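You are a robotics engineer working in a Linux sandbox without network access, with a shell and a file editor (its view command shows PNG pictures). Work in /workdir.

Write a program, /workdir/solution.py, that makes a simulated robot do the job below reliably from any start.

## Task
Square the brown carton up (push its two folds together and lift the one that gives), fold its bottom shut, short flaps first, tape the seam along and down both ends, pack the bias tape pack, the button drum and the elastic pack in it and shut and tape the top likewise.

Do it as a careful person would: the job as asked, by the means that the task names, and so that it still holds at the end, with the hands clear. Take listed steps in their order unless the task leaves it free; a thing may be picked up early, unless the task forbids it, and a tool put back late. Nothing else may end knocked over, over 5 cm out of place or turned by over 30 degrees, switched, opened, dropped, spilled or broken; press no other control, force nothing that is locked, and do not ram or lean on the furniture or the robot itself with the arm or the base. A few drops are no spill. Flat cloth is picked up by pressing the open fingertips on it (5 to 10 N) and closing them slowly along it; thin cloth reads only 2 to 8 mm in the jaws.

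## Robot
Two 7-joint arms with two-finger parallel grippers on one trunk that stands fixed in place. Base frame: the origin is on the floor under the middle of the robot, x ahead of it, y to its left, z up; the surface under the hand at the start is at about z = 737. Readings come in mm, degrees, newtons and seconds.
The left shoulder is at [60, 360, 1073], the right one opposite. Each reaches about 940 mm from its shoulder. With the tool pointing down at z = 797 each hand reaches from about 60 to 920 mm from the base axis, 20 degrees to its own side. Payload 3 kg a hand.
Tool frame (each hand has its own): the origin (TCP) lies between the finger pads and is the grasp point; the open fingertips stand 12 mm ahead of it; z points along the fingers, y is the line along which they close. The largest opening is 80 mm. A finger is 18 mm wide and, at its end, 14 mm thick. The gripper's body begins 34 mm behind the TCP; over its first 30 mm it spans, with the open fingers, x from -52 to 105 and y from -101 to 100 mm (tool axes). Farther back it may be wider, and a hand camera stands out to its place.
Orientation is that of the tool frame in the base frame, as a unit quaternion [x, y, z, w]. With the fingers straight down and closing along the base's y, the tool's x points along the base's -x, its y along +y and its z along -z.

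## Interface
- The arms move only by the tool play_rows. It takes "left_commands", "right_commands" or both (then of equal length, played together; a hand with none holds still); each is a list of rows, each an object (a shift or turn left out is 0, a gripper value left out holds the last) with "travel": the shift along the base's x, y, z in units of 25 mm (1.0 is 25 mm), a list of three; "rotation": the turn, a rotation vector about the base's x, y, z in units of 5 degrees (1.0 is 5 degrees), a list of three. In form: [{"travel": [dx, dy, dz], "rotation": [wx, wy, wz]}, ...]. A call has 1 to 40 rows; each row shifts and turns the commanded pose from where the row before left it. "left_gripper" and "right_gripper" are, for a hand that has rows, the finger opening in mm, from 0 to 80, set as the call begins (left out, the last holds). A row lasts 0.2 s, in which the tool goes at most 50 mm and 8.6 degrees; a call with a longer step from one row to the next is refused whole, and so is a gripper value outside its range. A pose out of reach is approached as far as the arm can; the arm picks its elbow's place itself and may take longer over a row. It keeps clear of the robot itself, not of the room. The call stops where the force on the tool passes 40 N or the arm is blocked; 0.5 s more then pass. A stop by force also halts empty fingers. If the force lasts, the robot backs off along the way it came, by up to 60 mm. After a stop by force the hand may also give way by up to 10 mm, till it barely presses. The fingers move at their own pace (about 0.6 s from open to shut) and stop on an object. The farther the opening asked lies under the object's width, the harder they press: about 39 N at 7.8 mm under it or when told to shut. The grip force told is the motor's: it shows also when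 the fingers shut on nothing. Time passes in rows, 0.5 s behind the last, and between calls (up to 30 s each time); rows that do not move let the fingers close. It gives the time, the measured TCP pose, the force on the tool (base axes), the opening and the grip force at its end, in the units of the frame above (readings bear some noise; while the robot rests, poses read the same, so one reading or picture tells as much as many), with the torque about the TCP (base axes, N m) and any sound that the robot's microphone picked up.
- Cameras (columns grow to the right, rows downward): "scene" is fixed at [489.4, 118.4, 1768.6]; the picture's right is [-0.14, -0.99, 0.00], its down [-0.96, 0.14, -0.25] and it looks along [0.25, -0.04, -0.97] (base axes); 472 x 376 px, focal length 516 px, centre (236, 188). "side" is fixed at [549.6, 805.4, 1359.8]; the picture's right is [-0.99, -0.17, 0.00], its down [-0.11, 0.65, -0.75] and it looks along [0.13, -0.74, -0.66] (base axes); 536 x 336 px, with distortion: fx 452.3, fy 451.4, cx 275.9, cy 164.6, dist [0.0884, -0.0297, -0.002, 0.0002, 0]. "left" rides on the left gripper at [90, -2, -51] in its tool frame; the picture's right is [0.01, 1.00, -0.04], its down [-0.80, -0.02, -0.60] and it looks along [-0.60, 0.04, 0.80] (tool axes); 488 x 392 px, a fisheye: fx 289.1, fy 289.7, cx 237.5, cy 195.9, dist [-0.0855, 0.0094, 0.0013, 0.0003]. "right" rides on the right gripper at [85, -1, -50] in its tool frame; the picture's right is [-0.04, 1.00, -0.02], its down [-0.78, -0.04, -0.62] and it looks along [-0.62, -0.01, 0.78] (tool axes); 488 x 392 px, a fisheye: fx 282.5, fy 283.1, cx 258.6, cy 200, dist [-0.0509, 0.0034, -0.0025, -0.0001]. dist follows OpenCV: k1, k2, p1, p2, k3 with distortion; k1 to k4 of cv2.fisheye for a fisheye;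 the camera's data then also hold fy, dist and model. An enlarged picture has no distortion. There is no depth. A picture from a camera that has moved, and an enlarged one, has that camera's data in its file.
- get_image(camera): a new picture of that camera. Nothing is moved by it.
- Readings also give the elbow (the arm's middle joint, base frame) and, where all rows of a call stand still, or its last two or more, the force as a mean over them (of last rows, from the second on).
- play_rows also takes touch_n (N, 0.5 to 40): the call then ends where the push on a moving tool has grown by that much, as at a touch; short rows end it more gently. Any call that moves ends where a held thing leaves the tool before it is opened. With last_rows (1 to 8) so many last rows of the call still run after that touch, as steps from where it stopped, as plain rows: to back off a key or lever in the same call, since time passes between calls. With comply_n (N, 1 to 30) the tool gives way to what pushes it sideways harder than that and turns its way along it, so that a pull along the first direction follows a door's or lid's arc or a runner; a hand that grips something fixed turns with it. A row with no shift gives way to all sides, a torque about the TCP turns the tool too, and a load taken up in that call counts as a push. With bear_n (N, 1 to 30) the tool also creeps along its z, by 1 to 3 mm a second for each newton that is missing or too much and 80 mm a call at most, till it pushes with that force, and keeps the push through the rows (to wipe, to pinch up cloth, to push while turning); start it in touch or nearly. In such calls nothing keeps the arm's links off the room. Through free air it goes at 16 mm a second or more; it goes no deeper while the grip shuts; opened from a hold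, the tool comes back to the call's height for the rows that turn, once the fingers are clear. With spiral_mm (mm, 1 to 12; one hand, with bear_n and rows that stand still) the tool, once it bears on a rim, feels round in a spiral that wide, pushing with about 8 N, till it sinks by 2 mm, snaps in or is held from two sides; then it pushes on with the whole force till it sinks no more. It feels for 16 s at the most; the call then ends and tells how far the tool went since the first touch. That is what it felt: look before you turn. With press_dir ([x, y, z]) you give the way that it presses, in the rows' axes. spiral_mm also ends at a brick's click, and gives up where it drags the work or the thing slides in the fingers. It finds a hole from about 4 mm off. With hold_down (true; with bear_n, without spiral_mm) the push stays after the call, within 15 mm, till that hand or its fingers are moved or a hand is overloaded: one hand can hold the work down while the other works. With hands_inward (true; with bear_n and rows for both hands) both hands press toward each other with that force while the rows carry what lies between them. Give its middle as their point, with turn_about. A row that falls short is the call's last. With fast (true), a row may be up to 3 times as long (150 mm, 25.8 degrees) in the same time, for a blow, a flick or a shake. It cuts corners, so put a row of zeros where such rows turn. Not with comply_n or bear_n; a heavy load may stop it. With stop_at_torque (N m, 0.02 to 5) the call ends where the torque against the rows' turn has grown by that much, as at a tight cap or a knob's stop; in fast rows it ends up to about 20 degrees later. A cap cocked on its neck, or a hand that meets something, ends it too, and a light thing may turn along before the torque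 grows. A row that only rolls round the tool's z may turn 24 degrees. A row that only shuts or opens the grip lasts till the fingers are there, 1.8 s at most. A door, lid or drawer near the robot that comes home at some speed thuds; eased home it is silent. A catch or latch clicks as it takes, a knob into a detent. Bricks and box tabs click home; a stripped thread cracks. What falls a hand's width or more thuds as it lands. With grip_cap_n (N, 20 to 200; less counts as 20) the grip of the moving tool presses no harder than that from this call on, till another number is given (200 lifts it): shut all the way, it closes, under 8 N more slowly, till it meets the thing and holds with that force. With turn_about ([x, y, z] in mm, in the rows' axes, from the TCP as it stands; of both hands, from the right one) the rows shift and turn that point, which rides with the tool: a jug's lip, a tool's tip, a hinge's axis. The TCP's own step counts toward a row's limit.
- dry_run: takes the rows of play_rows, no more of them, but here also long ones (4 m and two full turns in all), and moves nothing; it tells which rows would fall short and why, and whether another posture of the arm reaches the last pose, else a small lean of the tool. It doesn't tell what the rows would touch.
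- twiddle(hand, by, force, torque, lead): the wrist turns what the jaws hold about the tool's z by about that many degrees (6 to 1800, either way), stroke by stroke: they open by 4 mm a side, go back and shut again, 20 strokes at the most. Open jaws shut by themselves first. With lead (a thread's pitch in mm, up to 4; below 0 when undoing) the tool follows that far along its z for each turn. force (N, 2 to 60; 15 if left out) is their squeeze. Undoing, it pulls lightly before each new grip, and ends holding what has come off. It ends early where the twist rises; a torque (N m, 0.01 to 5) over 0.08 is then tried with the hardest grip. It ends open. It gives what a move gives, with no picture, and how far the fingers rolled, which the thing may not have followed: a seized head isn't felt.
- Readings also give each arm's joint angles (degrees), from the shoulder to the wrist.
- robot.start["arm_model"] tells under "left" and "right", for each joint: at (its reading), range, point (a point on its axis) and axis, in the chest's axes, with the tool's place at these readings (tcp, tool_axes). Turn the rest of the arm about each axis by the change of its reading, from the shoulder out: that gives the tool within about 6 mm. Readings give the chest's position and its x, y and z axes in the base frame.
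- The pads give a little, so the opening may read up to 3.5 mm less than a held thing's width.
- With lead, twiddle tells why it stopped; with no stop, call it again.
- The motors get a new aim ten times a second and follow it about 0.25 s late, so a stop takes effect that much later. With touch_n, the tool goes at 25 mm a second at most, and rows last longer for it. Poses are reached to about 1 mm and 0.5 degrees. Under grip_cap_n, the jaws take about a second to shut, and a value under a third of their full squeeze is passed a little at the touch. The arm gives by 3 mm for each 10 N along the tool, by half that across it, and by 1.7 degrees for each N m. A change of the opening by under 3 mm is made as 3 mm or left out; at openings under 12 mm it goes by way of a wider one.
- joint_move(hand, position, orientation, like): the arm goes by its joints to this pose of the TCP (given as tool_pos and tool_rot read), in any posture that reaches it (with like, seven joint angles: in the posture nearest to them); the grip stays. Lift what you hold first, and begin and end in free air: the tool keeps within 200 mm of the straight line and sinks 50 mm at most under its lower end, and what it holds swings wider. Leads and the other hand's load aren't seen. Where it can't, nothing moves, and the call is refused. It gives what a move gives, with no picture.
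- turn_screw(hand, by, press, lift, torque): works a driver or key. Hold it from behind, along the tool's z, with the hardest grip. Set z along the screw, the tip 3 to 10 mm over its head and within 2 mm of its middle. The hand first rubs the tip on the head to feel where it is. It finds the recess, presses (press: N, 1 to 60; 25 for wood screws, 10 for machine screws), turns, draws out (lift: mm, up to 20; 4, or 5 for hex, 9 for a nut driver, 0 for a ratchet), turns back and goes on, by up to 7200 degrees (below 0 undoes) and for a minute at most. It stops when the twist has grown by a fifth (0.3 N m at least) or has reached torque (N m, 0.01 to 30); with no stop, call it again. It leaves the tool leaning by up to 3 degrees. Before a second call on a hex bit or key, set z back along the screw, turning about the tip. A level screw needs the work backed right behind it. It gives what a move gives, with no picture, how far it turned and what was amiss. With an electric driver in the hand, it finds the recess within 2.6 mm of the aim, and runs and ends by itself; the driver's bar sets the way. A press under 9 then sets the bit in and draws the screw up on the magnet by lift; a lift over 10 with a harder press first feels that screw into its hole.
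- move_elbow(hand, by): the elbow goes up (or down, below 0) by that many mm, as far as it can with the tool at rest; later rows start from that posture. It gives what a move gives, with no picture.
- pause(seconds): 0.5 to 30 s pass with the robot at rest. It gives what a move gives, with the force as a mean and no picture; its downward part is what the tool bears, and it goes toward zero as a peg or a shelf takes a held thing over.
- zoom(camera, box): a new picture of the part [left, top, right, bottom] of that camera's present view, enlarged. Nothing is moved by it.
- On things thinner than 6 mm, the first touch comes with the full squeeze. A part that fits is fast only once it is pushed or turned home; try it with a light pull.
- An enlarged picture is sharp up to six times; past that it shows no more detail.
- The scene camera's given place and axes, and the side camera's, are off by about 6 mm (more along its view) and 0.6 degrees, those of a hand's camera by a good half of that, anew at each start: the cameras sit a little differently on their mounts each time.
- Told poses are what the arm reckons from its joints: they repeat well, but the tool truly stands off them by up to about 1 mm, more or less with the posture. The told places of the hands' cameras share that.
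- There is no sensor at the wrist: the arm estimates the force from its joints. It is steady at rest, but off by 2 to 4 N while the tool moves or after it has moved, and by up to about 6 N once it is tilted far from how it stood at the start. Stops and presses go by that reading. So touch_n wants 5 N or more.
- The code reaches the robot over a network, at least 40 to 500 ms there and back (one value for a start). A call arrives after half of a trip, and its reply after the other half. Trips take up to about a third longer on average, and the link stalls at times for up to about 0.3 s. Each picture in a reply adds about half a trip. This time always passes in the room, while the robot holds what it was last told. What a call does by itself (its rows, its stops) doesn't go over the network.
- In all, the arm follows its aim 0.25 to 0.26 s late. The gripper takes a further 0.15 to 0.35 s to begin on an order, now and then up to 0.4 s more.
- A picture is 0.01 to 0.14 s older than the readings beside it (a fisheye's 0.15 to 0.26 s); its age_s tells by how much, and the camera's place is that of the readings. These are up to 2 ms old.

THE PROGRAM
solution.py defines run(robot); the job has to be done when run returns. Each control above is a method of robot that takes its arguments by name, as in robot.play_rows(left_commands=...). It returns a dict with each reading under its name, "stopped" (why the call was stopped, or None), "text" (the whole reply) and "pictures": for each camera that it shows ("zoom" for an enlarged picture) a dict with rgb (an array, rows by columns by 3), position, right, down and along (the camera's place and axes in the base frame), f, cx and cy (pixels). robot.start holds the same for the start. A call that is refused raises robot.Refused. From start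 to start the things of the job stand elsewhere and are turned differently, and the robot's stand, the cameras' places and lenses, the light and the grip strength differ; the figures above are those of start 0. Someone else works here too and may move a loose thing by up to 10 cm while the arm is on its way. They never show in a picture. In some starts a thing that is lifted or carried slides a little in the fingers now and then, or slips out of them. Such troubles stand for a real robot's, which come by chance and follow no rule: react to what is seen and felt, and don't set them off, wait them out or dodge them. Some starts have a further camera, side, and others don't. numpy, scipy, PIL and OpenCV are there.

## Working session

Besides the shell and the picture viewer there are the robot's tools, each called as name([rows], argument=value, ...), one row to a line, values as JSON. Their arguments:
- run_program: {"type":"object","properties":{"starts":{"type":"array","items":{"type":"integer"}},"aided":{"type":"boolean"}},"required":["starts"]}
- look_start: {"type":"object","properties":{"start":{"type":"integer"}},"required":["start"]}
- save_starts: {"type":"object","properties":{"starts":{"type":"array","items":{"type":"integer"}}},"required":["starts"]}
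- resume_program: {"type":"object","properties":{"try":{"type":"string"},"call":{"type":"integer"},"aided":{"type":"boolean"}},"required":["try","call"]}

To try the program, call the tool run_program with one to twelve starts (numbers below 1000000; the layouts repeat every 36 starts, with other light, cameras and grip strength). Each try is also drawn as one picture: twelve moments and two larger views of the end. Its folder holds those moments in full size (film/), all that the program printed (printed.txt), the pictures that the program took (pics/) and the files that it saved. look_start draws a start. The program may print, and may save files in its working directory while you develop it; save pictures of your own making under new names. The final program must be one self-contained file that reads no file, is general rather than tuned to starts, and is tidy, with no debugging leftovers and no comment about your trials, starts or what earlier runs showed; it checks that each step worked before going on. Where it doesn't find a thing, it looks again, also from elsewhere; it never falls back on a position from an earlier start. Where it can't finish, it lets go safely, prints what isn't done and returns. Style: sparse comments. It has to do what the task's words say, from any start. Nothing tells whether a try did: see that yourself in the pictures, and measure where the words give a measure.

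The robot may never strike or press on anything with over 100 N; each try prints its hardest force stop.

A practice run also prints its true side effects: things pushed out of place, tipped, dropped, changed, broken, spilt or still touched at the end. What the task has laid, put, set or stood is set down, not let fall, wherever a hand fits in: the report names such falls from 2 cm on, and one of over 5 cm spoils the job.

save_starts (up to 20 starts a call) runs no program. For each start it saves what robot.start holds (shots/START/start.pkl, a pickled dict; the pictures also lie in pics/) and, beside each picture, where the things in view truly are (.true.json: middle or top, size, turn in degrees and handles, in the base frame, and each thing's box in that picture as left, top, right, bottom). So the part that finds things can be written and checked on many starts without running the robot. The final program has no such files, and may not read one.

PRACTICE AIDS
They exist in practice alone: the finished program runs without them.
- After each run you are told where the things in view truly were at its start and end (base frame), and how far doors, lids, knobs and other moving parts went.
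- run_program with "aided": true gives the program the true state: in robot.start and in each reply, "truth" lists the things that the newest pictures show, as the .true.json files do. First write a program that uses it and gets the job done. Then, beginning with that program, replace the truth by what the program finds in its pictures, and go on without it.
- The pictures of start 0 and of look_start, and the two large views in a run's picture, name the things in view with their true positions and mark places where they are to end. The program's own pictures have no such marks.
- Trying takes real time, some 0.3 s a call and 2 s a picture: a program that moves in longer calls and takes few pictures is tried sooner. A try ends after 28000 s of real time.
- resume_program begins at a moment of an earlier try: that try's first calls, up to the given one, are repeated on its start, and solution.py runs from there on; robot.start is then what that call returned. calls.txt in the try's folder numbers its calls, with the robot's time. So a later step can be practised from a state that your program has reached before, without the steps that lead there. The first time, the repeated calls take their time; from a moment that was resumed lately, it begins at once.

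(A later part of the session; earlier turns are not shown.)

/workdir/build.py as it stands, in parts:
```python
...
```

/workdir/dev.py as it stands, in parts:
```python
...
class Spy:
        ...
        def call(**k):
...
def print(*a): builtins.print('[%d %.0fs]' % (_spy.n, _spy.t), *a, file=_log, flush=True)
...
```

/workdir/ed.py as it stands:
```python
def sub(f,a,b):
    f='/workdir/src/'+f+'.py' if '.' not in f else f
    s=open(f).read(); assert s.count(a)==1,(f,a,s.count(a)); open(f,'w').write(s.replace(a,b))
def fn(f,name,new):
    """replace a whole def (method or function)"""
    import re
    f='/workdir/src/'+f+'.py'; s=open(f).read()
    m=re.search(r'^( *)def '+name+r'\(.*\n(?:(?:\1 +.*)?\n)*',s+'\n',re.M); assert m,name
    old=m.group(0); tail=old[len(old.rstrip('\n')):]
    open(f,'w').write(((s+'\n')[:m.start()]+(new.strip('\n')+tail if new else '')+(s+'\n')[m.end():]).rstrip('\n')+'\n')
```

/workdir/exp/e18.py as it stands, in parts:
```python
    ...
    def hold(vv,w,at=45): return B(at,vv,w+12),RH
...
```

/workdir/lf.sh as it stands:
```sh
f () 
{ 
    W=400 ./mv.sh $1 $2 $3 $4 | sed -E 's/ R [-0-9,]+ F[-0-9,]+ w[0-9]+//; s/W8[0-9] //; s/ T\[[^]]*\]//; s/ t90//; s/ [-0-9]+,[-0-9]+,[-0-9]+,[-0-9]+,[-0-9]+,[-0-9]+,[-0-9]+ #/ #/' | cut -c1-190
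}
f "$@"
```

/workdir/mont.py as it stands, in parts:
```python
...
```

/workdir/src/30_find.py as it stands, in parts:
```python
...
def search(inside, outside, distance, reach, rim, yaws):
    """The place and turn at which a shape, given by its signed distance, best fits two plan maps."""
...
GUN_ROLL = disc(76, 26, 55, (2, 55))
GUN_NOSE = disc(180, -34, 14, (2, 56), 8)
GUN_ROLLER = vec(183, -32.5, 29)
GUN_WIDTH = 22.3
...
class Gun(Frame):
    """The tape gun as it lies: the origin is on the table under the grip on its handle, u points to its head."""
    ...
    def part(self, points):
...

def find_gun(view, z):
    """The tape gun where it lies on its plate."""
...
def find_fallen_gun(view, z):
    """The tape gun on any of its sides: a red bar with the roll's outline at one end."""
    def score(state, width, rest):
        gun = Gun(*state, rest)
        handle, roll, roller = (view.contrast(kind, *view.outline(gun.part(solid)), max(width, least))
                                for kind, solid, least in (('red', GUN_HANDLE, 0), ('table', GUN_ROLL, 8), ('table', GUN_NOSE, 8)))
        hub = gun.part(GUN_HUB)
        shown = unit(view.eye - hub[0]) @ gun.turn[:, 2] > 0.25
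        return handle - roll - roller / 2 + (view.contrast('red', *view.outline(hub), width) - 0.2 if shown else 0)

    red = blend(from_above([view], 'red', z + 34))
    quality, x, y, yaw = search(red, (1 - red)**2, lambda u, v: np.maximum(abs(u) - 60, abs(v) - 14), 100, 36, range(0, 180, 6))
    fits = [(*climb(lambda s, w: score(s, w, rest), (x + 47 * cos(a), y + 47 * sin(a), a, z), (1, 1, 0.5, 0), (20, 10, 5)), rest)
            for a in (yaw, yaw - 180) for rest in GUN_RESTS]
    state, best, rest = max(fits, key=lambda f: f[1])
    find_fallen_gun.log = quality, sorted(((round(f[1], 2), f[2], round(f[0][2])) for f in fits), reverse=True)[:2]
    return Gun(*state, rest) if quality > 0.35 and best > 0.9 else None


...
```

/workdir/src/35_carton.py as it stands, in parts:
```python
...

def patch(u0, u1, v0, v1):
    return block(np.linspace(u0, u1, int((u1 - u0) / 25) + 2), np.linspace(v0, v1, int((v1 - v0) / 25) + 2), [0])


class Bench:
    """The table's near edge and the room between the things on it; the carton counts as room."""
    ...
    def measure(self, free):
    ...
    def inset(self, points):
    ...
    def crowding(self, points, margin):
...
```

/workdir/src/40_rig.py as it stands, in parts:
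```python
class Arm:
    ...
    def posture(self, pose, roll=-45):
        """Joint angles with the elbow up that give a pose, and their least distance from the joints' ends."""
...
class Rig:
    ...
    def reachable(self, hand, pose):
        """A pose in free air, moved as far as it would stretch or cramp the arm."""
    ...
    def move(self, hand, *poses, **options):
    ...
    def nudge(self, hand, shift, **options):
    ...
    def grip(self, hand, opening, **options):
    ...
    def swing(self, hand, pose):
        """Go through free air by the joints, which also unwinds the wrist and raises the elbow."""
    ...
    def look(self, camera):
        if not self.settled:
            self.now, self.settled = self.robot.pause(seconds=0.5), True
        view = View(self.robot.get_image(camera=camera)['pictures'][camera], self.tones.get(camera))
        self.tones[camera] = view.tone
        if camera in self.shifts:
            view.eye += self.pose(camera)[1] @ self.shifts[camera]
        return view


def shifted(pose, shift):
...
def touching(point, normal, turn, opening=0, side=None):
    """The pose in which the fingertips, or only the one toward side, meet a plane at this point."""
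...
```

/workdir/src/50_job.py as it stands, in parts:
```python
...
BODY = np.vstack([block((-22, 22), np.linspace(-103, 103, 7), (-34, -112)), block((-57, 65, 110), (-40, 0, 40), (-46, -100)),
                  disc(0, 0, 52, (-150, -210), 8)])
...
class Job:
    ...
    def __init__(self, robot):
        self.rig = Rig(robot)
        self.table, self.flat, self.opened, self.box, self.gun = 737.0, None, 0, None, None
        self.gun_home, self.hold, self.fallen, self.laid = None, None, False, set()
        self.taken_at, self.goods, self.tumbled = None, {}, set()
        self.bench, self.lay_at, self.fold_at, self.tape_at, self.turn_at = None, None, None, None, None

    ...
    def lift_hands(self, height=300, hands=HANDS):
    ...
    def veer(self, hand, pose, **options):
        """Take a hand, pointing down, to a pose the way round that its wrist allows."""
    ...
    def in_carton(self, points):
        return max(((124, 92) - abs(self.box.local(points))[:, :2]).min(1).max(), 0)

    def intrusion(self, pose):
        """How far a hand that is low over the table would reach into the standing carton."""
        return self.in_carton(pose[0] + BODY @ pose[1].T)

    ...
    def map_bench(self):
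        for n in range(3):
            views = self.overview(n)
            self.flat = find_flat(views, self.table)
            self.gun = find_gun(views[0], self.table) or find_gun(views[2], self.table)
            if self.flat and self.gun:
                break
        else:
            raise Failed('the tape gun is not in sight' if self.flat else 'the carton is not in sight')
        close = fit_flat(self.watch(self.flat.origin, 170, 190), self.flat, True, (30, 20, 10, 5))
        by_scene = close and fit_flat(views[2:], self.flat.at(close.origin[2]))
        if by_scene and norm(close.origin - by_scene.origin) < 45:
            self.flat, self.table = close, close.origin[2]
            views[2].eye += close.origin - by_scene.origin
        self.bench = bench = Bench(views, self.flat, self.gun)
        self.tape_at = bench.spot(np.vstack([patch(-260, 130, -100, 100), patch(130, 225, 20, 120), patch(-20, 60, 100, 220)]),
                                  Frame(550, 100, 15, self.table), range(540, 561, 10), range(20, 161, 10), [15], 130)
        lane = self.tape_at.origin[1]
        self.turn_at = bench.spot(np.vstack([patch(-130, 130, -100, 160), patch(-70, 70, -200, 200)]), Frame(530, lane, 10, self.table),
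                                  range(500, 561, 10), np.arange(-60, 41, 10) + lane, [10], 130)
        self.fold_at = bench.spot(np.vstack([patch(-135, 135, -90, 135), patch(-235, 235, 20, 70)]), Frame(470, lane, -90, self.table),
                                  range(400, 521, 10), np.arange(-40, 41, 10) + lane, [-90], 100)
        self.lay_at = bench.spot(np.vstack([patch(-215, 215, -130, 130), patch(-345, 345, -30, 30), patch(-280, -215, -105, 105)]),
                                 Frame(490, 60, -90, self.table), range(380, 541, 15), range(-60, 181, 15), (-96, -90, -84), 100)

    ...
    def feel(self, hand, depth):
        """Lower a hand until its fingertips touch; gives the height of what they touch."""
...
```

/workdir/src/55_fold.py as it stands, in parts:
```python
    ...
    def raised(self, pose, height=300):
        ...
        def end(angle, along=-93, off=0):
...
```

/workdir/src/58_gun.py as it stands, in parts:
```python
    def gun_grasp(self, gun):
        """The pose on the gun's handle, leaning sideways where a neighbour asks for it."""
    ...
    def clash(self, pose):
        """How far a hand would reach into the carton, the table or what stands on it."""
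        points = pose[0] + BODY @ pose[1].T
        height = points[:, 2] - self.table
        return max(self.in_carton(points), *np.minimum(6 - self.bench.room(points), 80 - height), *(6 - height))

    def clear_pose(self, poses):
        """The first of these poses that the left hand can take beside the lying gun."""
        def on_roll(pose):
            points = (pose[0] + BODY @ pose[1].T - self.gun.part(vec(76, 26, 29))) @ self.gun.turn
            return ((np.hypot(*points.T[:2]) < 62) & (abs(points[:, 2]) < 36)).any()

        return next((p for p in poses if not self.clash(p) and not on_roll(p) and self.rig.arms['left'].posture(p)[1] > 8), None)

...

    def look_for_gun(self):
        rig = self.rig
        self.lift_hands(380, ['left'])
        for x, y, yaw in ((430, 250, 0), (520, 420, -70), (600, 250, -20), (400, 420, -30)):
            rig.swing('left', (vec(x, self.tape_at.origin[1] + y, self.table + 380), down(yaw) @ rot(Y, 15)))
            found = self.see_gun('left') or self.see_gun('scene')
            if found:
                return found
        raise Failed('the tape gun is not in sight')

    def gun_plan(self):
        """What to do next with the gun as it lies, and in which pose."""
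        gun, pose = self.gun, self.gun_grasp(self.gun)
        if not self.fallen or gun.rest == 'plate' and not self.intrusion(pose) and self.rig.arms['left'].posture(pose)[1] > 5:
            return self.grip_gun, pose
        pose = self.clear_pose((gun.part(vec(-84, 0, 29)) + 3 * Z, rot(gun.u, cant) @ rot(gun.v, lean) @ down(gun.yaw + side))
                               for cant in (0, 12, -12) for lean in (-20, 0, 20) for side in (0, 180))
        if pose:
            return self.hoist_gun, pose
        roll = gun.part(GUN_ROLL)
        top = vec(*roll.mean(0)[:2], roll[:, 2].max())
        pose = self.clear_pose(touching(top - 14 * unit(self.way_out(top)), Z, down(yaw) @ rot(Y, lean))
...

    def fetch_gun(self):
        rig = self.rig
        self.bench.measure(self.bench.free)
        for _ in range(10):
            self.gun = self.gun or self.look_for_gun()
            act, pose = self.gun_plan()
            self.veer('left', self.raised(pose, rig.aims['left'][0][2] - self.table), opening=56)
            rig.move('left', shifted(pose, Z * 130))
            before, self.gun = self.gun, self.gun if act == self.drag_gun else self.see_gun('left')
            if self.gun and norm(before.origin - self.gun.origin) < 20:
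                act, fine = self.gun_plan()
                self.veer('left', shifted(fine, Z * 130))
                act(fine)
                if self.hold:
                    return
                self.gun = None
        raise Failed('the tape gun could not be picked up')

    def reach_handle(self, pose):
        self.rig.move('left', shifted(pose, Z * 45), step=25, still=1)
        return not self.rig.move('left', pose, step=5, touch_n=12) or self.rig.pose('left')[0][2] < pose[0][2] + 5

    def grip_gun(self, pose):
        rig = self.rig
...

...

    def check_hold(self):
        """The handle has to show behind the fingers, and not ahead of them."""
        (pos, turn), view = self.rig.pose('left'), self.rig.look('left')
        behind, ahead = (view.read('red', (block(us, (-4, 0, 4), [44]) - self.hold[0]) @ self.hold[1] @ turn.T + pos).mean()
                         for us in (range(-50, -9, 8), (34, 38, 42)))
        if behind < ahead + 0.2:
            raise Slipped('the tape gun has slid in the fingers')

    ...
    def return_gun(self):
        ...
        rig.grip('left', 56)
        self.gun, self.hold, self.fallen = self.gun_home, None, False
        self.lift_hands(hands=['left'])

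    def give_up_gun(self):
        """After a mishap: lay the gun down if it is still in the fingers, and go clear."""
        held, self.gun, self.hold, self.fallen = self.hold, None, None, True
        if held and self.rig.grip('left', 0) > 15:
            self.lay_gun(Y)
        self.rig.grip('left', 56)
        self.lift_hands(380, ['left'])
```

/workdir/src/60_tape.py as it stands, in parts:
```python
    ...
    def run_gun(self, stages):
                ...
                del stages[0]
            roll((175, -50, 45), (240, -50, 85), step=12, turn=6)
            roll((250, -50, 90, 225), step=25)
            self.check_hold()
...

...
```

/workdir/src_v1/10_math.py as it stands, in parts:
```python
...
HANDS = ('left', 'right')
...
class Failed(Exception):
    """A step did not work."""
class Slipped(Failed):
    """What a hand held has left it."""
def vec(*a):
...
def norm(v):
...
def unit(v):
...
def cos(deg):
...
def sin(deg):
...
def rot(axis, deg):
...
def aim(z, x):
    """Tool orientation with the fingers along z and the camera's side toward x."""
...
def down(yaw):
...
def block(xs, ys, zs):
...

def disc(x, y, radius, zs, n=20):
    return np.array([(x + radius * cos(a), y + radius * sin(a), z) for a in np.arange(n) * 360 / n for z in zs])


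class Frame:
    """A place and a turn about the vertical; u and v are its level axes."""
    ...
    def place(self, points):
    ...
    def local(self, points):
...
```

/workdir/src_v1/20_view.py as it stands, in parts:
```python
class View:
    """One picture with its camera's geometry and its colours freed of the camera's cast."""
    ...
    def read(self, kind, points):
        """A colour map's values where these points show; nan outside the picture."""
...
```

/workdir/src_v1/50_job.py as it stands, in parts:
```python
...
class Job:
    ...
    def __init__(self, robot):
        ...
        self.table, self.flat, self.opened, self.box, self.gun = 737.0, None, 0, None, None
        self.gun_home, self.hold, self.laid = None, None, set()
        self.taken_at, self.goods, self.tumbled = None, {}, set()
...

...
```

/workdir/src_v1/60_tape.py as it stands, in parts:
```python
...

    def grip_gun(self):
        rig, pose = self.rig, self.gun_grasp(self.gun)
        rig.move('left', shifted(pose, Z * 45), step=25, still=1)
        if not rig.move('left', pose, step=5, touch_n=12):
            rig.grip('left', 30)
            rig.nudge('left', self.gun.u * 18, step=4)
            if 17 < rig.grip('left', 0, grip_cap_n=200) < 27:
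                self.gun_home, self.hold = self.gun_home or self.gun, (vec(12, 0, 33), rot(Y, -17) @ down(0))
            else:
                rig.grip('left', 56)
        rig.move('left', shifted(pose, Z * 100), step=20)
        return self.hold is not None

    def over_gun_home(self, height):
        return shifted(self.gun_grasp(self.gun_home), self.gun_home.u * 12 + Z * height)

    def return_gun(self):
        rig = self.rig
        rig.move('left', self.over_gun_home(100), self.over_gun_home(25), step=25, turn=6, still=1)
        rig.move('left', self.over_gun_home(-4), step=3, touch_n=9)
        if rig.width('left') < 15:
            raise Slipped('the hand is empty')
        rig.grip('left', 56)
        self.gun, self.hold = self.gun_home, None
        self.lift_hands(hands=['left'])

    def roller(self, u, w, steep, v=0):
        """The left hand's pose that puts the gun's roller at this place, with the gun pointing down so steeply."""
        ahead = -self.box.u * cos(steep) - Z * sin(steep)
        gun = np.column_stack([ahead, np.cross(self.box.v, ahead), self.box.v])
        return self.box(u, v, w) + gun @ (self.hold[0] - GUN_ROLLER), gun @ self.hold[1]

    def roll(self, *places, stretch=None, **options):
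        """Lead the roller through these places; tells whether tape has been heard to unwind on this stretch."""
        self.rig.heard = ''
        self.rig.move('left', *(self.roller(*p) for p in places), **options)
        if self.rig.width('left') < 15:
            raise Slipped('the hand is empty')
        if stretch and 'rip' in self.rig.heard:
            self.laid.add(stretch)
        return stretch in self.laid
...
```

View /workdir/m.png

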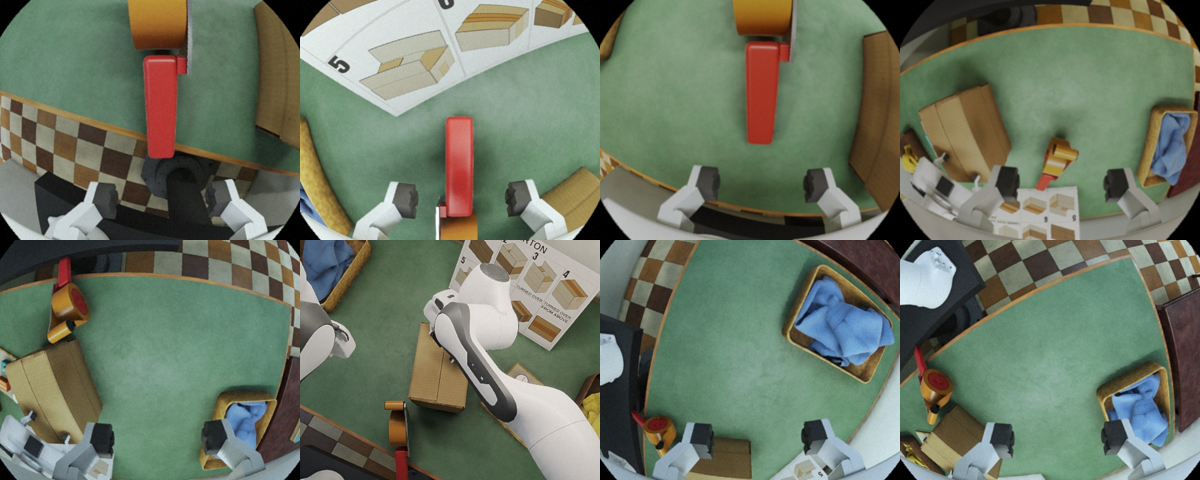

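```bash
cd /workdir; cat > /tmp/e.py <<'E'
from ed import *
sub('30_find','''    """The tape gun on any of its sides: a red bar with the roll's outline at one end."""''','''    """The tape gun on any of its sides, as a red bar with the roll's outline at one end, and how well it fits."""''')
sub('30_find',"    quality, x, y, yaw = search(red, (1 - red)**2","    _, x, y, yaw = search(red, (1 - red)**2")
sub('30_find','''    state, best, rest = max(fits, key=lambda f: f[1])
    find_fallen_gun.log = quality, sorted(((round(f[1], 2), f[2], round(f[0][2])) for f in fits), reverse=True)[:2]
    return Gun(*state, rest) if quality > 0.35 and best > 0.9 else None''','''    state, quality, rest = max(fits, key=lambda f: f[1])
    return Gun(*state, rest), quality''')
sub('30_find',"GUN_ROLLER =","GUN_ROOM = np.vstack([patch(-150, 30, -120, 120), patch(30, 195, -80, 80)])\nGUN_ROLLER =")
s=open('src/35_carton.py').read(); import re
fn('35_carton','patch','')
sub('10_math',"def disc(","""def patch(u0, u1, v0, v1):
    return block(np.linspace(u0, u1, int((u1 - u0) / 25) + 2), np.linspace(v0, v1, int((v1 - v0) / 25) + 2), [0])


def disc(""")
sub('40_rig',"view.eye += self.pose(camera)[1] @ self.shifts[camera]","view.eye += self.pose(camera)[1] @ self.shifts[camera] if camera in HANDS else self.shifts[camera]")
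sub('50_job',"            views[2].eye += close.origin - by_scene.origin\n","            views[2].eye += close.origin - by_scene.origin\n            self.rig.shifts['scene'] = views[2].eye - views[2].pic['position']\n")
sub('50_job',"        return max(((124, 92) - abs(self.box.local(points))[:, :2]).min(1).max(), 0)","        return np.maximum((124, 92) - abs(self.box.local(points))[:, :2], 0).min(1)")
sub('50_job',"return self.in_carton(pose[0] + BODY @ pose[1].T)","return self.in_carton(pose[0] + BODY @ pose[1].T).max()")
sub('58_gun',"return max(self.in_carton(points), *np","return max(*self.in_carton(points), *np")
fn('58_gun','see_gun','''
    def cramp(self, gun):
        """How little room there is for the gun and a hand on it at this place."""
        points = gun.place(GUN_ROOM)
        overhang = max(110 - self.bench.inset(gun(60, 0, 0)), 0)
        return self.bench.crowding(points, 10) + 10 * norm(self.in_carton(points))**2 + 50 * overhang**2
''')
fn('58_gun','look_for_gun','''
    def look_for_gun(self):
        rig, fits = self.rig, []
        self.lift_hands(380, ['left'])
        for x, y, yaw in ((450, 250, 0), (630, 280, 0), (380, 190, -30), (520, 430, -30)):
            rig.swing('left', (vec(x, self.tape_at.origin[1] + y, self.table + 380), down(yaw) @ rot(Y, 18)))
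            for camera in ('left', 'scene'):
                fits.append(find_fallen_gun(rig.look(camera), self.table))
                if fits[-1][1] > 1:
                    return fits[-1][0]
        gun, quality = max(fits, key=lambda f: f[1])
        if quality < 0.65:
            raise Failed('the tape gun is not in sight')
        return gun
''')
fn('58_gun','gun_plan','''
    def fetch_gun(self):
        rig = self.rig
        self.bench.measure(self.bench.free)
        for _ in range(7):
            gun, self.gun = self.gun or self.look_for_gun(), None
            pose = self.gun_grasp(gun)
            if self.gun_home and (gun.rest != 'plate' or self.intrusion(pose) or rig.arms['left'].posture(pose)[1] < 0):
                self.free_gun(gun)
                continue
            self.hover(pose, 56)
            self.gun = find_gun(rig.look('left'), self.table)
            if self.gun and norm(gun.origin - self.gun.origin) < 20 and self.grip_gun():
                return
        raise Failed('the tape gun could not be picked up')

    def hover(self, pose, opening):
        self.veer('left', self.raised(pose, self.rig.aims['left'][0][2] - self.table), opening=opening)
        self.rig.move('left', shifted(pose, Z * 130))

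    def PLACEHOLDER(self):
        pass
''')
s=open('src/58_gun.py').read()
i=s.index("    def PLACEHOLDER"); j=s.index("    def reach_handle"); k=s.index("    def grip_gun"); l=s.index("    def check_hold")
s=s[:i]+s[j:k]+'''    def grip_gun(self):
        rig, pose = self.rig, self.gun_grasp(self.gun)
        if self.reach_handle(pose):
            rig.grip('left', 30)
            rig.nudge('left', self.gun.u * 18, step=4)
            if 17 < rig.grip('left', 0, grip_cap_n=200) < 27:
                self.gun_home, self.hold = self.gun_home or self.gun, (vec(12, 0, 33), rot(Y, -17) @ down(0))
            else:
                rig.grip('left', 56)
        rig.move('left', shifted(pose, Z * 100), step=20)
        return self.hold is not None

    def free_gun(self, gun):
        """Hoist a gun that lies badly, or drag it into the open where its handle cannot be taken."""
        pose = self.clear_pose(gun, ((gun.part(vec(-84, 0, 29)) + 3 * Z, rot(gun.u, cant) @ rot(gun.v, lean) @ down(gun.yaw + side))
                                     for cant in (0, 10, -10) for lean in (-20, 0, 20) for side in (0, 180)))
        return self.hoist_gun(gun, pose) if pose else self.drag_gun(gun)

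    def drag_gun(self, gun):
        """Slide the gun with the fingertips on its roll."""
        def cost(way):
            return norm(way) + sum(k * self.cramp(Frame(*(gun.origin + k * way)[:2], *gun.state[2:])) for k in (0.3, 0.9))

        rig, roll = self.rig, gun.part(GUN_ROLL)
        way = min(np.vstack([disc(0, 0, radius, [0]) for radius in (60, 100, 140)]), key=cost)
        top = vec(*roll.mean(0)[:2], roll[:, 2].max()) - 14 * unit(way)
        pose = self.clear_pose(gun, (touching(top, Z, down(yaw) @ rot(Y, lean))
                                     for lean in (0, -20, -35, -50) for yaw in sorted(range(-195, 100, 15), key=abs)))
        if pose is None:
            raise Failed('the tape gun is out of reach')
        self.hover(pose, 0)
        rig.move('left', shifted(pose, Z * 25), step=20, still=2)
        self.feel('left', 45)
        rig.nudge('left', -Z * 6, step=3)
        rig.nudge('left', way, step=8)
        rig.nudge('left', Z * 90)

    def hoist_gun(self, gun, pose):
        """Lift the gun by the end of its handle, so that it hangs, and lay it down the right way up."""
        rig = self.rig
        self.hover(pose, 62)
        if self.reach_handle(pose) and rig.grip('left', 0, grip_cap_n=20) > 15:
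            self.hold = vec(-84, 0, 29), gun.turn.T @ pose[1]
            rig.move('left', shifted(pose, gun.u * 30 + Z * 120), rig.reachable('left', shifted(pose, gun.u * 110 + Z * 290)), step=20)
        self.give_up_gun()

    def lay_gun(self, across):
        """Lower the hanging gun onto its head and draw it out flat; across is the jaws' line in the gun's axes."""
        rig, box = self.rig, self.box
        side, tilt = 180 * (across[1] + across[2] < 0), 45 * (abs(across[2]) > 0.7)

        def arc(spot, angle):
            turn = rot(spot.u, tilt * (angle == 0)) @ rot(spot.v, -0.35 * angle) @ down(spot.yaw + side)
            return spot(185 - 275 * cos(angle), 0, 33 + tilt / 2 * cos(angle) + 270 * sin(angle)), turn

        spots = [Frame(*s, self.table) for s in block(range(480, 661, 30), box.origin[1] + np.arange(200, 441, 20), (-15, 0, 15, 30))]
        spot = min(spots, key=lambda s: self.cramp(s) + 50 * self.clash(arc(s, 0))**2 + norm(box.local(s.origin)[:2] - (60, 260)))
        pos, turn = self.raised(rig.aims['left'], 380)
        self.veer('left', (pos, turn), step=25)
        self.veer('left', (pos + box.v * max(220 - box.local(pos)[1], 0), aim(-Z, np.cross(Z, turn[:, 1]))), step=25, turn=6)
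        self.veer('left', self.raised(arc(spot, 85), 380), step=25, turn=6)
        rig.move('left', *(arc(spot, angle) for angle in (85, 60, 40, 20, 1, 0)), step=15, turn=5, grip_cap_n=20)
        rig.grip('left', 50)
        rig.nudge('left', -45 * rig.aims['left'][1][:, 2], step=15)

'''+s[l:]
open('src/58_gun.py','w').write(s)
sub('58_gun',"def clear_pose(self, poses):","def clear_pose(self, gun, poses):")
sub('58_gun',"- self.gun.part(vec(76, 26, 29))) @ self.gun.turn","- gun.part(vec(76, 26, 29))) @ gun.turn")
sub('58_gun',"self.gun, self.hold, self.fallen = self.gun_home, None, False","self.gun, self.hold = self.gun_home, None")
fn('58_gun','give_up_gun','''
    def give_up_gun(self):
        """Lay the gun down in the open if it is still in the fingers, and go clear."""
        self.gun = None
        if self.hold and self.rig.grip('left', 0) > 15:
            self.lay_gun(self.hold[1][:, 1])
        self.hold = None
        self.rig.grip('left', 62)
        self.lift_hands(380, ['left'])
''')
sub('50_job',"self.gun_home, self.hold, self.fallen, self.laid = None, None, False, set()","self.gun_home, self.hold, self.laid = None, None, set()")
E
PYTHONPATH=$PYTHONPATH:. python3 /tmp/e.py
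cat > exp/fglog.py <<'E'

_data = []
_fg = find_fallen_gun
def find_fallen_gun(v, z):
    g, q = _fg(v, z)
    _data.append((z, v.pic, v.tone, v.eye)); pickle.dump(_data, open('gun.pkl', 'wb'))
    if 0.6 < q < 1: print('  see', len(_data) - 1, g.state[:3], g.rest, '%.2f' % q)
    return g, q
def _wrapm(name):
    f = getattr(Job, name)
    def g(self, *a):
        gun = a[0] if a else self.gun
        if _data: print('ACT', name, self.box.local(gun.origin)[:2].round(), round(gun.yaw), gun.rest)
        return f(self, *a)
    setattr(Job, name, g)
for _n in ('drag_gun', 'hoist_gun', 'grip_gun'): _wrapm(_n)
E
bash lf.sh 085_start41 143 150 1,4 | sed -E 's/ box [-0-9,]+ y[0-9]+//'; ls runs/085_start41/pics | grep -E "^(11[01]|14[89]|18[67])" | grep png; python3 mont.py 3 0.7 $(ls runs/085_start41/pics/{111,149,187}_left.png)
```

```text
143 grip_gun L 575,320,875 F0,0,-3 w22  # c-26,18,13 h62,1,-15 piv18 pry10 M5,44,7
144 lift_hands L 575,319,982 F1,0,-2 w22  # c-26,18,13 h63,1,-15 piv18 pry10 M2,48,-7
145 veer L 749,466,974 F-2,1,-4 w22  # c-27,18,13 h62,1,-16 piv18 pry10 M27,34,5
146  L 748,468,874 F1,0,-3 w22  # c-26,18,14 h62,1,-15 piv18 pry10 M15,58,2
147  L 645,399,956 F0,-1,-4 w22  # c-28,18,14 h61,1,-16 piv18 pry10 M-43,23,10
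150 give_up_gun L 644,399,955 F1,-1,-3 w22  # c-28,18,13 h61,1,-16 piv18 pry10 M-57,21,9ls: cannot access 'runs/085_start41/pics/111_left.png': No such file or directory
ls: cannot access 'runs/085_start41/pics/149_left.png': No such file or directory
ls: cannot access 'runs/085_start41/pics/187_left.png': No such file or directory
Traceback (most recent call last):
  File "/workdir/mont.py", line 19, in <module>
    mont(a[2:],cols=int(a[0]),scale=float(a[1]))
    ~~~~^^^^^^^^^^^^^^^^^^^^^^^^^^^^^^^^^^^^^^^^
  File "/workdir/mont.py", line 6, in mont
    w=int(max(i.width for i in ims)*scale); h=int(max(i.height for i in ims)*scale)
          ~~~^^^^^^^^^^^^^^^^^^^^^^
ValueError: max() iterable argument is empty
```

```bash
cd /workdir; ls runs/085_start41/pics | grep png | sed -n '1,60p' | tr '\n' ' '; grep -n get_image runs/085_start41/moves.txt | awk '{n++; if ($2=="check_hold") print n, $0}'
```

```text
000_left.png 000_right.png 000_scene.png 000_side.png 003_left.png 004_right.png 005_scene.png 008_left.png 009_right.png 010_scene.png 014_left.png 015_right.png 018_left.png 019_right.png 031_left.png 032_right.png 060_left.png 061_right.png 077_left.png 078_right.png 123_left.png 138_left.png 147_left.png 162_left.png 166_left.png 181_left.png 195_left.png 200_left.png 204_left.png 208_left.png 223_left.png 231_left.png 246_left.png 250_left.png 268_left.png 272_left.png 276_left.png 281_left.png 285_left.png 289_left.png 294_left.png 298_left.png 302_left.png 307_left.png 311_left.png 315_left.png 320_left.png 324_left.png 328_left.png 333_left.png 337_left.png 341_left.png 345_left.png 350_left.png 18 102:111 check_hold get_image left
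22 136:149 check_hold get_image left
27 169:187 check_hold get_image left
```

```bash
cd /workdir; cat > pic.sh <<'E'
#!/bin/bash
# pic.sh run call -> file name of the picture taken by this call
n=$(awk -v c=$2 '$1<=c && /get_image/ {k++} END {print c+k-1}' runs/$1*/moves.txt); ls runs/$1*/pics/$(printf %03d $n)_*.png
E
chmod +x pic.sh; grep get_image runs/085_start41/moves.txt | head -24 | awk '{printf "%s:%s ", $1, $2}'; ls runs/085_start41/pics | wc -l; head -c 600 runs/085_start41/calls.txt; grep -n "^149\|^ *149" runs/085_start41/calls.txt
```

```text
3:overview 4:overview 5:overview 8:overview 9:overview 10:overview 13:watch 14:watch 17:watch 18:watch 27:watch 28:watch 48:watch 49:watch 61:watch 62:watch 98:see_gun 111:check_hold 119:see_gun 132:see_gun 136:see_gun 149:check_hold 162:see_gun 166:see_gun 108
1 2.1 s play_rows
2 3.2 s pause
3 3.3 s get_image
4 3.6 s get_image
5 3.8 s get_image
6 5.6 s play_rows
7 6.8 s pause
8 6.9 s get_image
9 7.1 s get_image
10 7.3 s get_image
11 12.5 s play_rows
12 13.6 s pause
13 13.8 s get_image
14 14.0 s get_image
15 15.9 s play_rows
16 17.1 s pause
17 17.2 s get_image
18 17.4 s get_image
19 19.9 s play_rows
20 22.7 s play_rows
21 25.5 s play_rows
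22 26.7 s play_rows
23 32.1 s play_rows
24 33.6 s play_rows
25 34.6 s play_rows
26 35.7 s pause
27 35.9 s get_image
28 36.1 s get_image
29 38.7 s play_rows
30 41.5 s play_rows
31 42.9 s play_rows
32 45.2 s play_rows149:149 304.6 s get_image
```

```bash
cd /workdir; cat > pic.sh <<'E'
#!/bin/bash
# pic.sh run call... -> files of the pictures taken by these calls
r=$1; shift
for c in "$@"; do n=$(awk -v c=$c '$1<=c && /get_image/ {k++} END {print k}' runs/$r*/moves.txt); ls runs/$r*/pics/*.png | grep -v /000_ | sed -n ${n}p; done
E
python3 mont.py 3 0.75 $(./pic.sh 085_start41 111 149 187)
```

```text
(no output)
```

View /workdir/m.png

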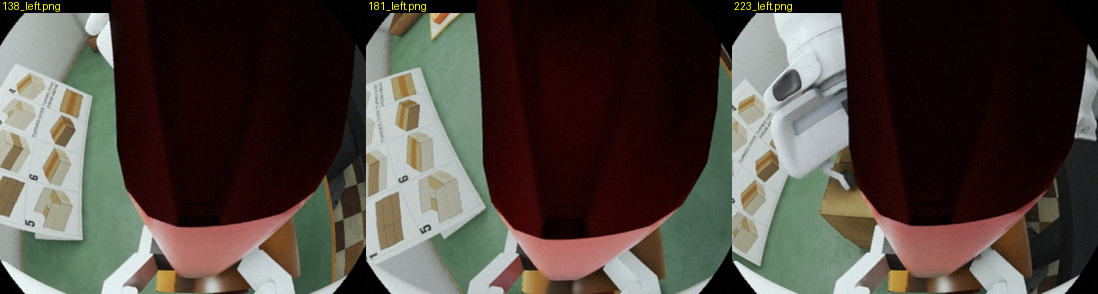

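```bash
cd /workdir; cat > /tmp/e.py <<'E'
from ed import *
fn('58_gun','check_hold','''
    def check_hold(self):
        """The end of the handle has to lie under the hand's camera."""
        if self.rig.look('left').maps['red'][:30].mean() < 0.1:
            raise Slipped('the tape gun has slid in the fingers')
''')
s=open('src/60_tape.py').read().replace('-55, 90','-44, 90').replace('(240, -50, 85)','(240, -44, 85)').replace('(250, -50, 90','(250, -44, 90'); open('src/60_tape.py','w').write(s)
E
PYTHONPATH=$PYTHONPATH:. python3 /tmp/e.py; sed -i 's/-55, 90/-44, 90/g' exp/drop.py; python3 - <<'E'
import glob,subprocess,json,numpy as np
exec('\n\n'.join(open(f).read() for f in sorted(glob.glob('/workdir/src/*.py'))))
from PIL import Image
for d in glob.glob('runs/08[35]*'):
    cs=[l.split()[0] for l in open(d+'/moves.txt') if 'check_hold get' in l]
    for f in subprocess.check_output(['./pic.sh',d[5:],*cs]).decode().split():
        pic=dict(rgb=np.array(Image.open(f).convert('RGB')),position=[0,0,0],right=X,down=Y,along=Z)
        print(round(View(pic,(vec(0,0),1)).maps['red'][:30].mean(),2),pic['rgb'][:30,220:260].mean((0,1)).round(),end='; ')
E
TRACE=none ./build.py dev 6 exp/fglog.py exp/drop.py
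```

```text
0.65 [12.  2.  2.]; 0.61 [18.  1.  1.]; 0.52 [7. 1. 1.]; 0.6 [14.  1.  1.]; 0.61 [15.  1.  1.]; 0.6 [10.  1.  1.]; 0.58 [20.  2.  2.]; 0.66 [23.  1.  3.]; 0.65 [11.  2.  2.]; 0.57 [20.  1.  2.]; 0.52 [6. 1. 0.]; Mon Jan  4 17:42:51 2027
```

run_program(starts=[41,44,47,38], aided=true)

```text
start 41: the program ran to its end; ended at 394 s after 193 calls; force stops 0; side effects: tape gun on the floor; post carton back bottom is still touched; post carton front bottom is still touched; picture: runs/086_start41/film.png
truly, at the start (base frame, mm): brown carton middle [665.0, 221.0, 743.0], turned -74.0 degrees; bias tape pack middle [756.0, -217.0, 767.0], turned -15.0 degrees; brown carton inside top [622.0, 208.0, 819.0], turned -74.0 degrees; button drum middle [733.0, -135.0, 766.0], turned -81.0 degrees; elastic pack middle [833.0, -148.0, 766.0], turned 102.0 degrees; brown carton left bottom flap middle [574.0, 231.0, 749.0], turned to 0.0 degrees (shut 90.0, open 0.0); brown carton front bottom flap middle [580.0, 196.0, 743.0], turned to 0.0 degrees (shut 90.0, open 0.0); brown carton left wall middle [655.0, 254.0, 749.0], turned to 2.0 degrees (shut 90.0, open 0.0); order board middle [777.0, -177.0, 746.0], turned -89.0 degrees; brown carton right bottom flap middle [634.0, 19.0, 745.0], turned to -0.0 degrees (shut 90.0, open 0.0); brown carton back bottom flap middle [621.0, 52.0, 752.0], turned to 0.0 degrees (shut 90.0, open 0.0); brown carton left top flap middle [737.0, 278.0, 749.0], turned to 0.0 degrees (shut 90.0, open 0.0)
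truly, at the end (base frame, mm): brown carton middle [565.0, 30.0, 867.0], turned 15.0 degrees; bias tape pack middle [756.0, -217.0, 767.0], turned -15.0 degrees; brown carton inside top [545.0, 104.0, 912.0], turned 15.0 degrees; button drum middle [733.0, -135.0, 766.0], turned -81.0 degrees; elastic pack middle [833.0, -148.0, 766.0], turned 102.0 degrees; brown carton right bottom flap middle [619.0, 126.0, 914.0], turned to 89.7 degrees (shut 90.0, open 0.0); brown carton back bottom flap middle [541.0, 143.0, 918.0], turned to 90.0 degrees (shut 90.0, open 0.0); brown carton front bottom flap middle [555.0, 66.0, 918.0], turned to 90.0 degrees (shut 90.0, open 0.0); brown carton right wall middle [656.0, 134.0, 867.0], turned to 87.4 degrees (shut 90.0, open 0.0); brown carton back wall middle [531.0, 179.0, 867.0], turned to 92.6 degrees (shut 90.0, open 0.0); brown carton left bottom flap middle [478.0, 83.0, 914.0], turned to 89.7 degrees (shut 90.0, open 0.0); brown carton right top flap middle [656.0, 134.0, 782.0], turned to -0.0 degrees (shut 90.0, open 0.0); brown carton left wall middle [440.0, 75.0, 867.0], turned to 87.4 degrees (shut 90.0, open 0.0); brown carton back top flap middle [531.0, 177.0, 779.0], turned to 2.9 degrees (shut 90.0, open 0.0); brown carton front top flap middle [566.0, 29.0, 779.0], turned to -1.3 degrees (shut 90.0, open 0.0); brown carton left top flap middle [440.0, 75.0, 782.0], turned to 0.0 degrees (shut 90.0, open 0.0)
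truly, parts that move: brown carton left bottom flap turns from 90 (shut) to 0 (open) degrees: 0 at the start, 0 to 99.6 on the way, 89.7 at the end; brown carton front bottom flap turns from 90 (shut) to 0 (open) degrees: 0 at the start, -0.4 to 90.3 on the way, 90 at the end; brown carton left wall turns from 90 (shut) to 0 (open) degrees: 2 at the start, 2 to 91.7 on the way, 87.4 at the end; brown carton right bottom flap turns from 90 (shut) to 0 (open) degrees: -0 at the start, -0 to 90.2 on the way, 89.7 at the end; brown carton back bottom flap turns from 90 (shut) to 0 (open) degrees: 0 at the start, 0 to 90.3 on the way, 90 at the end; brown carton left top flap turns from 90 (shut) to 0 (open) degrees: 0 at the start, 0 to 0 on the way, 0 at the end; brown carton back wall turns from 90 (shut) to 0 (open) degrees: 178 at the start, 88.3 to 178 on the way, 92.6 at the end; brown carton front top flap turns from 90 (shut) to 0 (open) degrees: 0 at the start, -2.3 to 3.6 on the way, -1.3 at the end

start 44: the program ran to its end; ended at 603 s after 281 calls; force stops 2, the hardest at 46 N; side effects: post carton back bottom is still touched; post carton front bottom is still touched; tape gun is still touched; picture: runs/086_start44/film.png
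truly, at the start (base frame, mm): bias tape pack middle [611.0, -93.0, 761.0], turned -155.0 degrees; brown carton inside top [593.0, 324.0, 814.0], turned -173.0 degrees; button drum middle [545.0, -29.0, 762.0], turned -135.0 degrees; elastic pack middle [642.0, 4.0, 760.0], turned 15.0 degrees; brown carton back bottom flap middle [439.0, 349.0, 746.0], turned to 0.0 degrees (shut 90.0, open 0.0); brown carton right bottom flap middle [404.0, 340.0, 739.0], turned to -0.0 degrees (shut 90.0, open 0.0); brown carton front bottom flap middle [587.0, 367.0, 737.0], turned to 0.0 degrees (shut 90.0, open 0.0); order board middle [609.0, -54.0, 741.0], turned -71.0 degrees; red tape gun middle [594.0, 606.0, 764.0], turned -13.0 degrees; brown carton left bottom flap middle [623.0, 368.0, 743.0], turned to 0.0 degrees (shut 90.0, open 0.0); brown carton back wall middle [450.0, 261.0, 746.0], turned to 178.0 degrees (shut 90.0, open 0.0); brown carton left wall middle [633.0, 284.0, 743.0], turned to 2.0 degrees (shut 90.0, open 0.0); brown carton back top flap middle [461.0, 172.0, 746.0], turned to 0.0 degrees (shut 90.0, open 0.0); brown carton front top flap middle [610.0, 191.0, 737.0], turned to 0.0 degrees (shut 90.0, open 0.0); brown carton left top flap middle [644.0, 199.0, 743.0], turned to 0.0 degrees (shut 90.0, open 0.0); small yellow t-shirt middle [749.0, -293.0, 787.0], its own corners (two of the hem, then the upper outer ends) [[790.0, -360.0, 756.0], [749.0, -300.0, 756.0], [813.0, -203.0, 756.0], [707.0, -377.0, 756.0]], the middle of its top edge [730.0, -208.0, 760.0], 20% lying open
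truly, at the end (base frame, mm): brown carton middle [556.0, 78.0, 862.0], turned 14.0 degrees; bias tape pack middle [617.0, -94.0, 761.0], turned -157.0 degrees; brown carton inside top [538.0, 152.0, 906.0], turned 14.0 degrees; button drum middle [553.0, -29.0, 762.0], turned -136.0 degrees; elastic pack middle [651.0, 2.0, 760.0], turned 14.0 degrees; brown carton right bottom flap middle [612.0, 172.0, 908.0], turned to 90.0 degrees (shut 90.0, open 0.0); brown carton back bottom flap middle [535.0, 191.0, 912.0], turned to 90.3 degrees (shut 90.0, open 0.0); red tape gun middle [359.0, 446.0, 781.0], turned 7.0 degrees; brown carton front bottom flap middle [547.0, 115.0, 912.0], turned to 90.3 degrees (shut 90.0, open 0.0); brown carton right wall middle [650.0, 180.0, 862.0], turned to 87.5 degrees (shut 90.0, open 0.0); brown carton back wall middle [526.0, 228.0, 862.0], turned to 92.5 degrees (shut 90.0, open 0.0); brown carton left bottom flap middle [470.0, 134.0, 908.0], turned to 90.0 degrees (shut 90.0, open 0.0); brown carton right top flap middle [649.0, 179.0, 777.0], turned to 1.4 degrees (shut 90.0, open 0.0); brown carton left wall middle [432.0, 127.0, 862.0], turned to 87.5 degrees (shut 90.0, open 0.0); brown carton back top flap middle [526.0, 228.0, 773.0], turned to -0.1 degrees (shut 90.0, open 0.0); brown carton front top flap middle [556.0, 79.0, 773.0], turned to 1.4 degrees (shut 90.0, open 0.0)
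truly, parts that move: brown carton back bottom flap turns from 90 (shut) to 0 (open) degrees: 0 at the start, 0 to 90.3 on the way, 90.3 at the end; brown carton right bottom flap turns from 90 (shut) to 0 (open) degrees: -0 at the start, -0 to 91 on the way, 90 at the end; brown carton front bottom flap turns from 90 (shut) to 0 (open) degrees: 0 at the start, -0.1 to 90.3 on the way, 90.3 at the end; brown carton left bottom flap turns from 90 (shut) to 0 (open) degrees: 0 at the start, 0 to 99.7 on the way, 90 at the end; brown carton back wall turns from 90 (shut) to 0 (open) degrees: 178 at the start, 90.5 to 178 on the way, 92.5 at the end; brown carton left wall turns from 90 (shut) to 0 (open) degrees: 2 at the start, 2 to 89.5 on the way, 87.5 at the end; brown carton back top flap turns from 90 (shut) to 0 (open) degrees: 0 at the start, -1.5 to 4.1 on the way, -0.1 at the end; brown carton front top flap turns from 90 (shut) to 0 (open) degrees: 0 at the start, -2.3 to 4 on the way, 1.4 at the end

start 47: the program ran to its end; ended at 801 s after 340 calls; force stops 0; side effects: post carton back bottom is still touched; post carton front bottom is still touched; tape gun is still touched; tape gun was dropped, not set down; picture: runs/086_start47/film.png
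truly, at the start (base frame, mm): brown carton middle [683.0, 298.0, 747.0], turned -94.0 degrees; bias tape pack middle [836.0, -50.0, 772.0], turned 100.0 degrees; brown carton inside top [638.0, 301.0, 823.0], turned -94.0 degrees; button drum middle [892.0, -105.0, 773.0], turned 38.0 degrees; elastic pack middle [774.0, -104.0, 771.0], turned -64.0 degrees; brown carton left bottom flap middle [601.0, 339.0, 753.0], turned to 0.0 degrees (shut 90.0, open 0.0); brown carton front bottom flap middle [594.0, 304.0, 747.0], turned to 0.0 degrees (shut 90.0, open 0.0); small yellow t-shirt middle [725.0, -335.0, 798.0], its own corners (two of the hem, then the upper outer ends) [[731.0, -414.0, 767.0], [721.0, -342.0, 767.0], [823.0, -285.0, 767.0], [649.0, -390.0, 767.0]], the middle of its top edge [748.0, -251.0, 771.0], 21% lying open
truly, at the end (base frame, mm): brown carton middle [566.0, 31.0, 871.0], turned 13.0 degrees; bias tape pack middle [836.0, -50.0, 772.0], turned 100.0 degrees; brown carton inside top [548.0, 105.0, 916.0], turned 13.0 degrees; button drum middle [892.0, -105.0, 773.0], turned 38.0 degrees; elastic pack middle [774.0, -104.0, 771.0], turned -64.0 degrees; brown carton right bottom flap middle [622.0, 125.0, 918.0], turned to 90.0 degrees (shut 90.0, open 0.0); red tape gun middle [751.0, 402.0, 874.0], turned 19.0 degrees; brown carton back bottom flap middle [545.0, 145.0, 922.0], turned to 90.3 degrees (shut 90.0, open 0.0); brown carton front bottom flap middle [557.0, 68.0, 922.0], turned to 90.3 degrees (shut 90.0, open 0.0); brown carton right wall middle [660.0, 132.0, 871.0], turned to 87.5 degrees (shut 90.0, open 0.0); brown carton back wall middle [536.0, 182.0, 871.0], turned to 92.5 degrees (shut 90.0, open 0.0);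 brown carton left bottom flap middle [480.0, 88.0, 918.0], turned to 90.0 degrees (shut 90.0, open 0.0); brown carton right top flap middle [659.0, 132.0, 786.0], turned to 1.1 degrees (shut 90.0, open 0.0); brown carton left wall middle [442.0, 81.0, 871.0], turned to 87.5 degrees (shut 90.0, open 0.0); brown carton back top flap middle [537.0, 181.0, 783.0], turned to 1.5 degrees (shut 90.0, open 0.0); brown carton front top flap middle [566.0, 31.0, 783.0], turned to 0.6 degrees (shut 90.0, open 0.0)
truly, parts that move: brown carton left bottom flap turns from 90 (shut) to 0 (open) degrees: 0 at the start, 0 to 99.5 on the way, 90 at the end; brown carton front bottom flap turns from 90 (shut) to 0 (open) degrees: 0 at the start, -0.4 to 90.3 on the way, 90.3 at the end; brown carton left wall turns from 90 (shut) to 0 (open) degrees: 2 at the start, 2 to 91.3 on the way, 87.5 at the end; brown carton right wall turns from 90 (shut) to 0 (open) degrees: 2 at the start, 2 to 91.3 on the way, 87.5 at the end; brown carton back wall turns from 90 (shut) to 0 (open) degrees: 178 at the start, 88.7 to 178 on the way, 92.5 at the end; brown carton back top flap turns from 90 (shut) to 0 (open) degrees: 0 at the start, -0.7 to 4.5 on the way, 1.5 at the end; brown carton left top flap turns from 90 (shut) to 0 (open) degrees: 0 at the start, 0 to 0 on the way, 0 at the end; brown carton back bottom flap turns from 90 (shut) to 0 (open) degrees: 0 at the start, 0 to 90.3 on the way, 90.3 at the end

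start 38: the program ran to its end; ended at 435 s after 190 calls; force stops 0; side effects: post carton back bottom is still touched; post carton front bottom is still touched; picture: runs/086_start38/film.png
truly, at the start (base frame, mm): bias tape pack middle [686.0, -218.0, 756.0], turned -125.0 degrees; brown carton inside top [672.0, 257.0, 809.0], turned -178.0 degrees; button drum middle [629.0, -138.0, 757.0], turned -90.0 degrees; elastic pack middle [716.0, -143.0, 755.0], turned -170.0 degrees; order board middle [679.0, -182.0, 736.0], turned -90.0 degrees; brown carton back bottom flap middle [520.0, 295.0, 741.0], turned to 0.0 degrees (shut 90.0, open 0.0); brown carton back wall middle [524.0, 206.0, 741.0], turned to 178.0 degrees (shut 90.0, open 0.0); brown carton back top flap middle [527.0, 118.0, 741.0], turned to 0.0 degrees (shut 90.0, open 0.0); small yellow t-shirt middle [721.0, -423.0, 783.0], its own corners (two of the hem, then the upper outer ends) [[725.0, -503.0, 752.0], [717.0, -431.0, 752.0], [819.0, -374.0, 752.0], [644.0, -478.0, 752.0]], the middle of its top edge [744.0, -339.0, 756.0], 21% lying open; brown carton right top flap middle [492.0, 120.0, 735.0], turned to -0.0 degrees (shut 90.0, open 0.0); brown carton front top flap middle [677.0, 124.0, 732.0], turned to 0.0 degrees (shut 90.0, open 0.0); brown carton left top flap middle [712.0, 129.0, 739.0], turned to 0.0 degrees (shut 90.0, open 0.0); brown carton front bottom flap middle [670.0, 301.0, 732.0], turned to 0.0 degrees (shut 90.0, open 0.0); dark willow basket middle [730.0, -427.0, 769.0], turned 0.0 degrees; brown carton left bottom flap middle [705.0, 299.0, 739.0], turned to 0.0 degrees (shut 90.0, open 0.0); brown carton left wall middle [708.0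, 214.0, 739.0], turned to 2.0 degrees (shut 90.0, open 0.0)
truly, at the end (base frame, mm): brown carton middle [564.0, 29.0, 857.0], turned 15.0 degrees; bias tape pack middle [686.0, -218.0, 756.0], turned -125.0 degrees; brown carton inside top [544.0, 103.0, 901.0], turned 15.0 degrees; button drum middle [629.0, -138.0, 757.0], turned -90.0 degrees; elastic pack middle [716.0, -143.0, 755.0], turned -170.0 degrees; brown carton right bottom flap middle [618.0, 125.0, 903.0], turned to 90.0 degrees (shut 90.0, open 0.0); brown carton back bottom flap middle [540.0, 142.0, 907.0], turned to 90.3 degrees (shut 90.0, open 0.0); brown carton front bottom flap middle [554.0, 66.0, 907.0], turned to 90.3 degrees (shut 90.0, open 0.0); brown carton right wall middle [655.0, 133.0, 857.0], turned to 87.4 degrees (shut 90.0, open 0.0); brown carton back wall middle [530.0, 179.0, 857.0], turned to 92.6 degrees (shut 90.0, open 0.0); brown carton left bottom flap middle [476.0, 83.0, 903.0], turned to 90.0 degrees (shut 90.0, open 0.0); brown carton right top flap middle [655.0, 133.0, 772.0], turned to -0.1 degrees (shut 90.0, open 0.0); brown carton left wall middle [439.0, 75.0, 857.0], turned to 87.4 degrees (shut 90.0, open 0.0); brown carton back top flap middle [531.0, 177.0, 768.0], turned to 3.5 degrees (shut 90.0, open 0.0); brown carton front top flap middle [564.0, 28.0, 768.0], turned to -1.8 degrees (shut 90.0, open 0.0); brown carton left top flap middle [439.0, 75.0, 772.0], turned to 0.0 degrees (shut 90.0, open 0.0)
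truly, parts that move: brown carton back bottom flap turns from 90 (shut) to 0 (open) degrees: 0 at the start, 0 to 90.3 on the way, 90.3 at the end; brown carton back wall turns from 90 (shut) to 0 (open) degrees: 178 at the start, 89.5 to 178 on the way, 92.6 at the end; brown carton back top flap turns from 90 (shut) to 0 (open) degrees: 0 at the start, -1.2 to 5 on the way, 3.5 at the end; brown carton right top flap turns from 90 (shut) to 0 (open) degrees: -0 at the start, -0.1 to -0 on the way, -0.1 at the end; brown carton front top flap turns from 90 (shut) to 0 (open) degrees: 0 at the start, -3.3 to 3.1 on the way, -1.8 at the end; brown carton left top flap turns from 90 (shut) to 0 (open) degrees: 0 at the start, 0 to 0 on the way, 0 at the end; brown carton front bottom flap turns from 90 (shut) to 0 (open) degrees: 0 at the start, -0.3 to 90.3 on the way, 90.3 at the end; brown carton left bottom flap turns from 90 (shut) to 0 (open) degrees: 0 at the start, 0 to 99.7 on the way, 90 at the end
```

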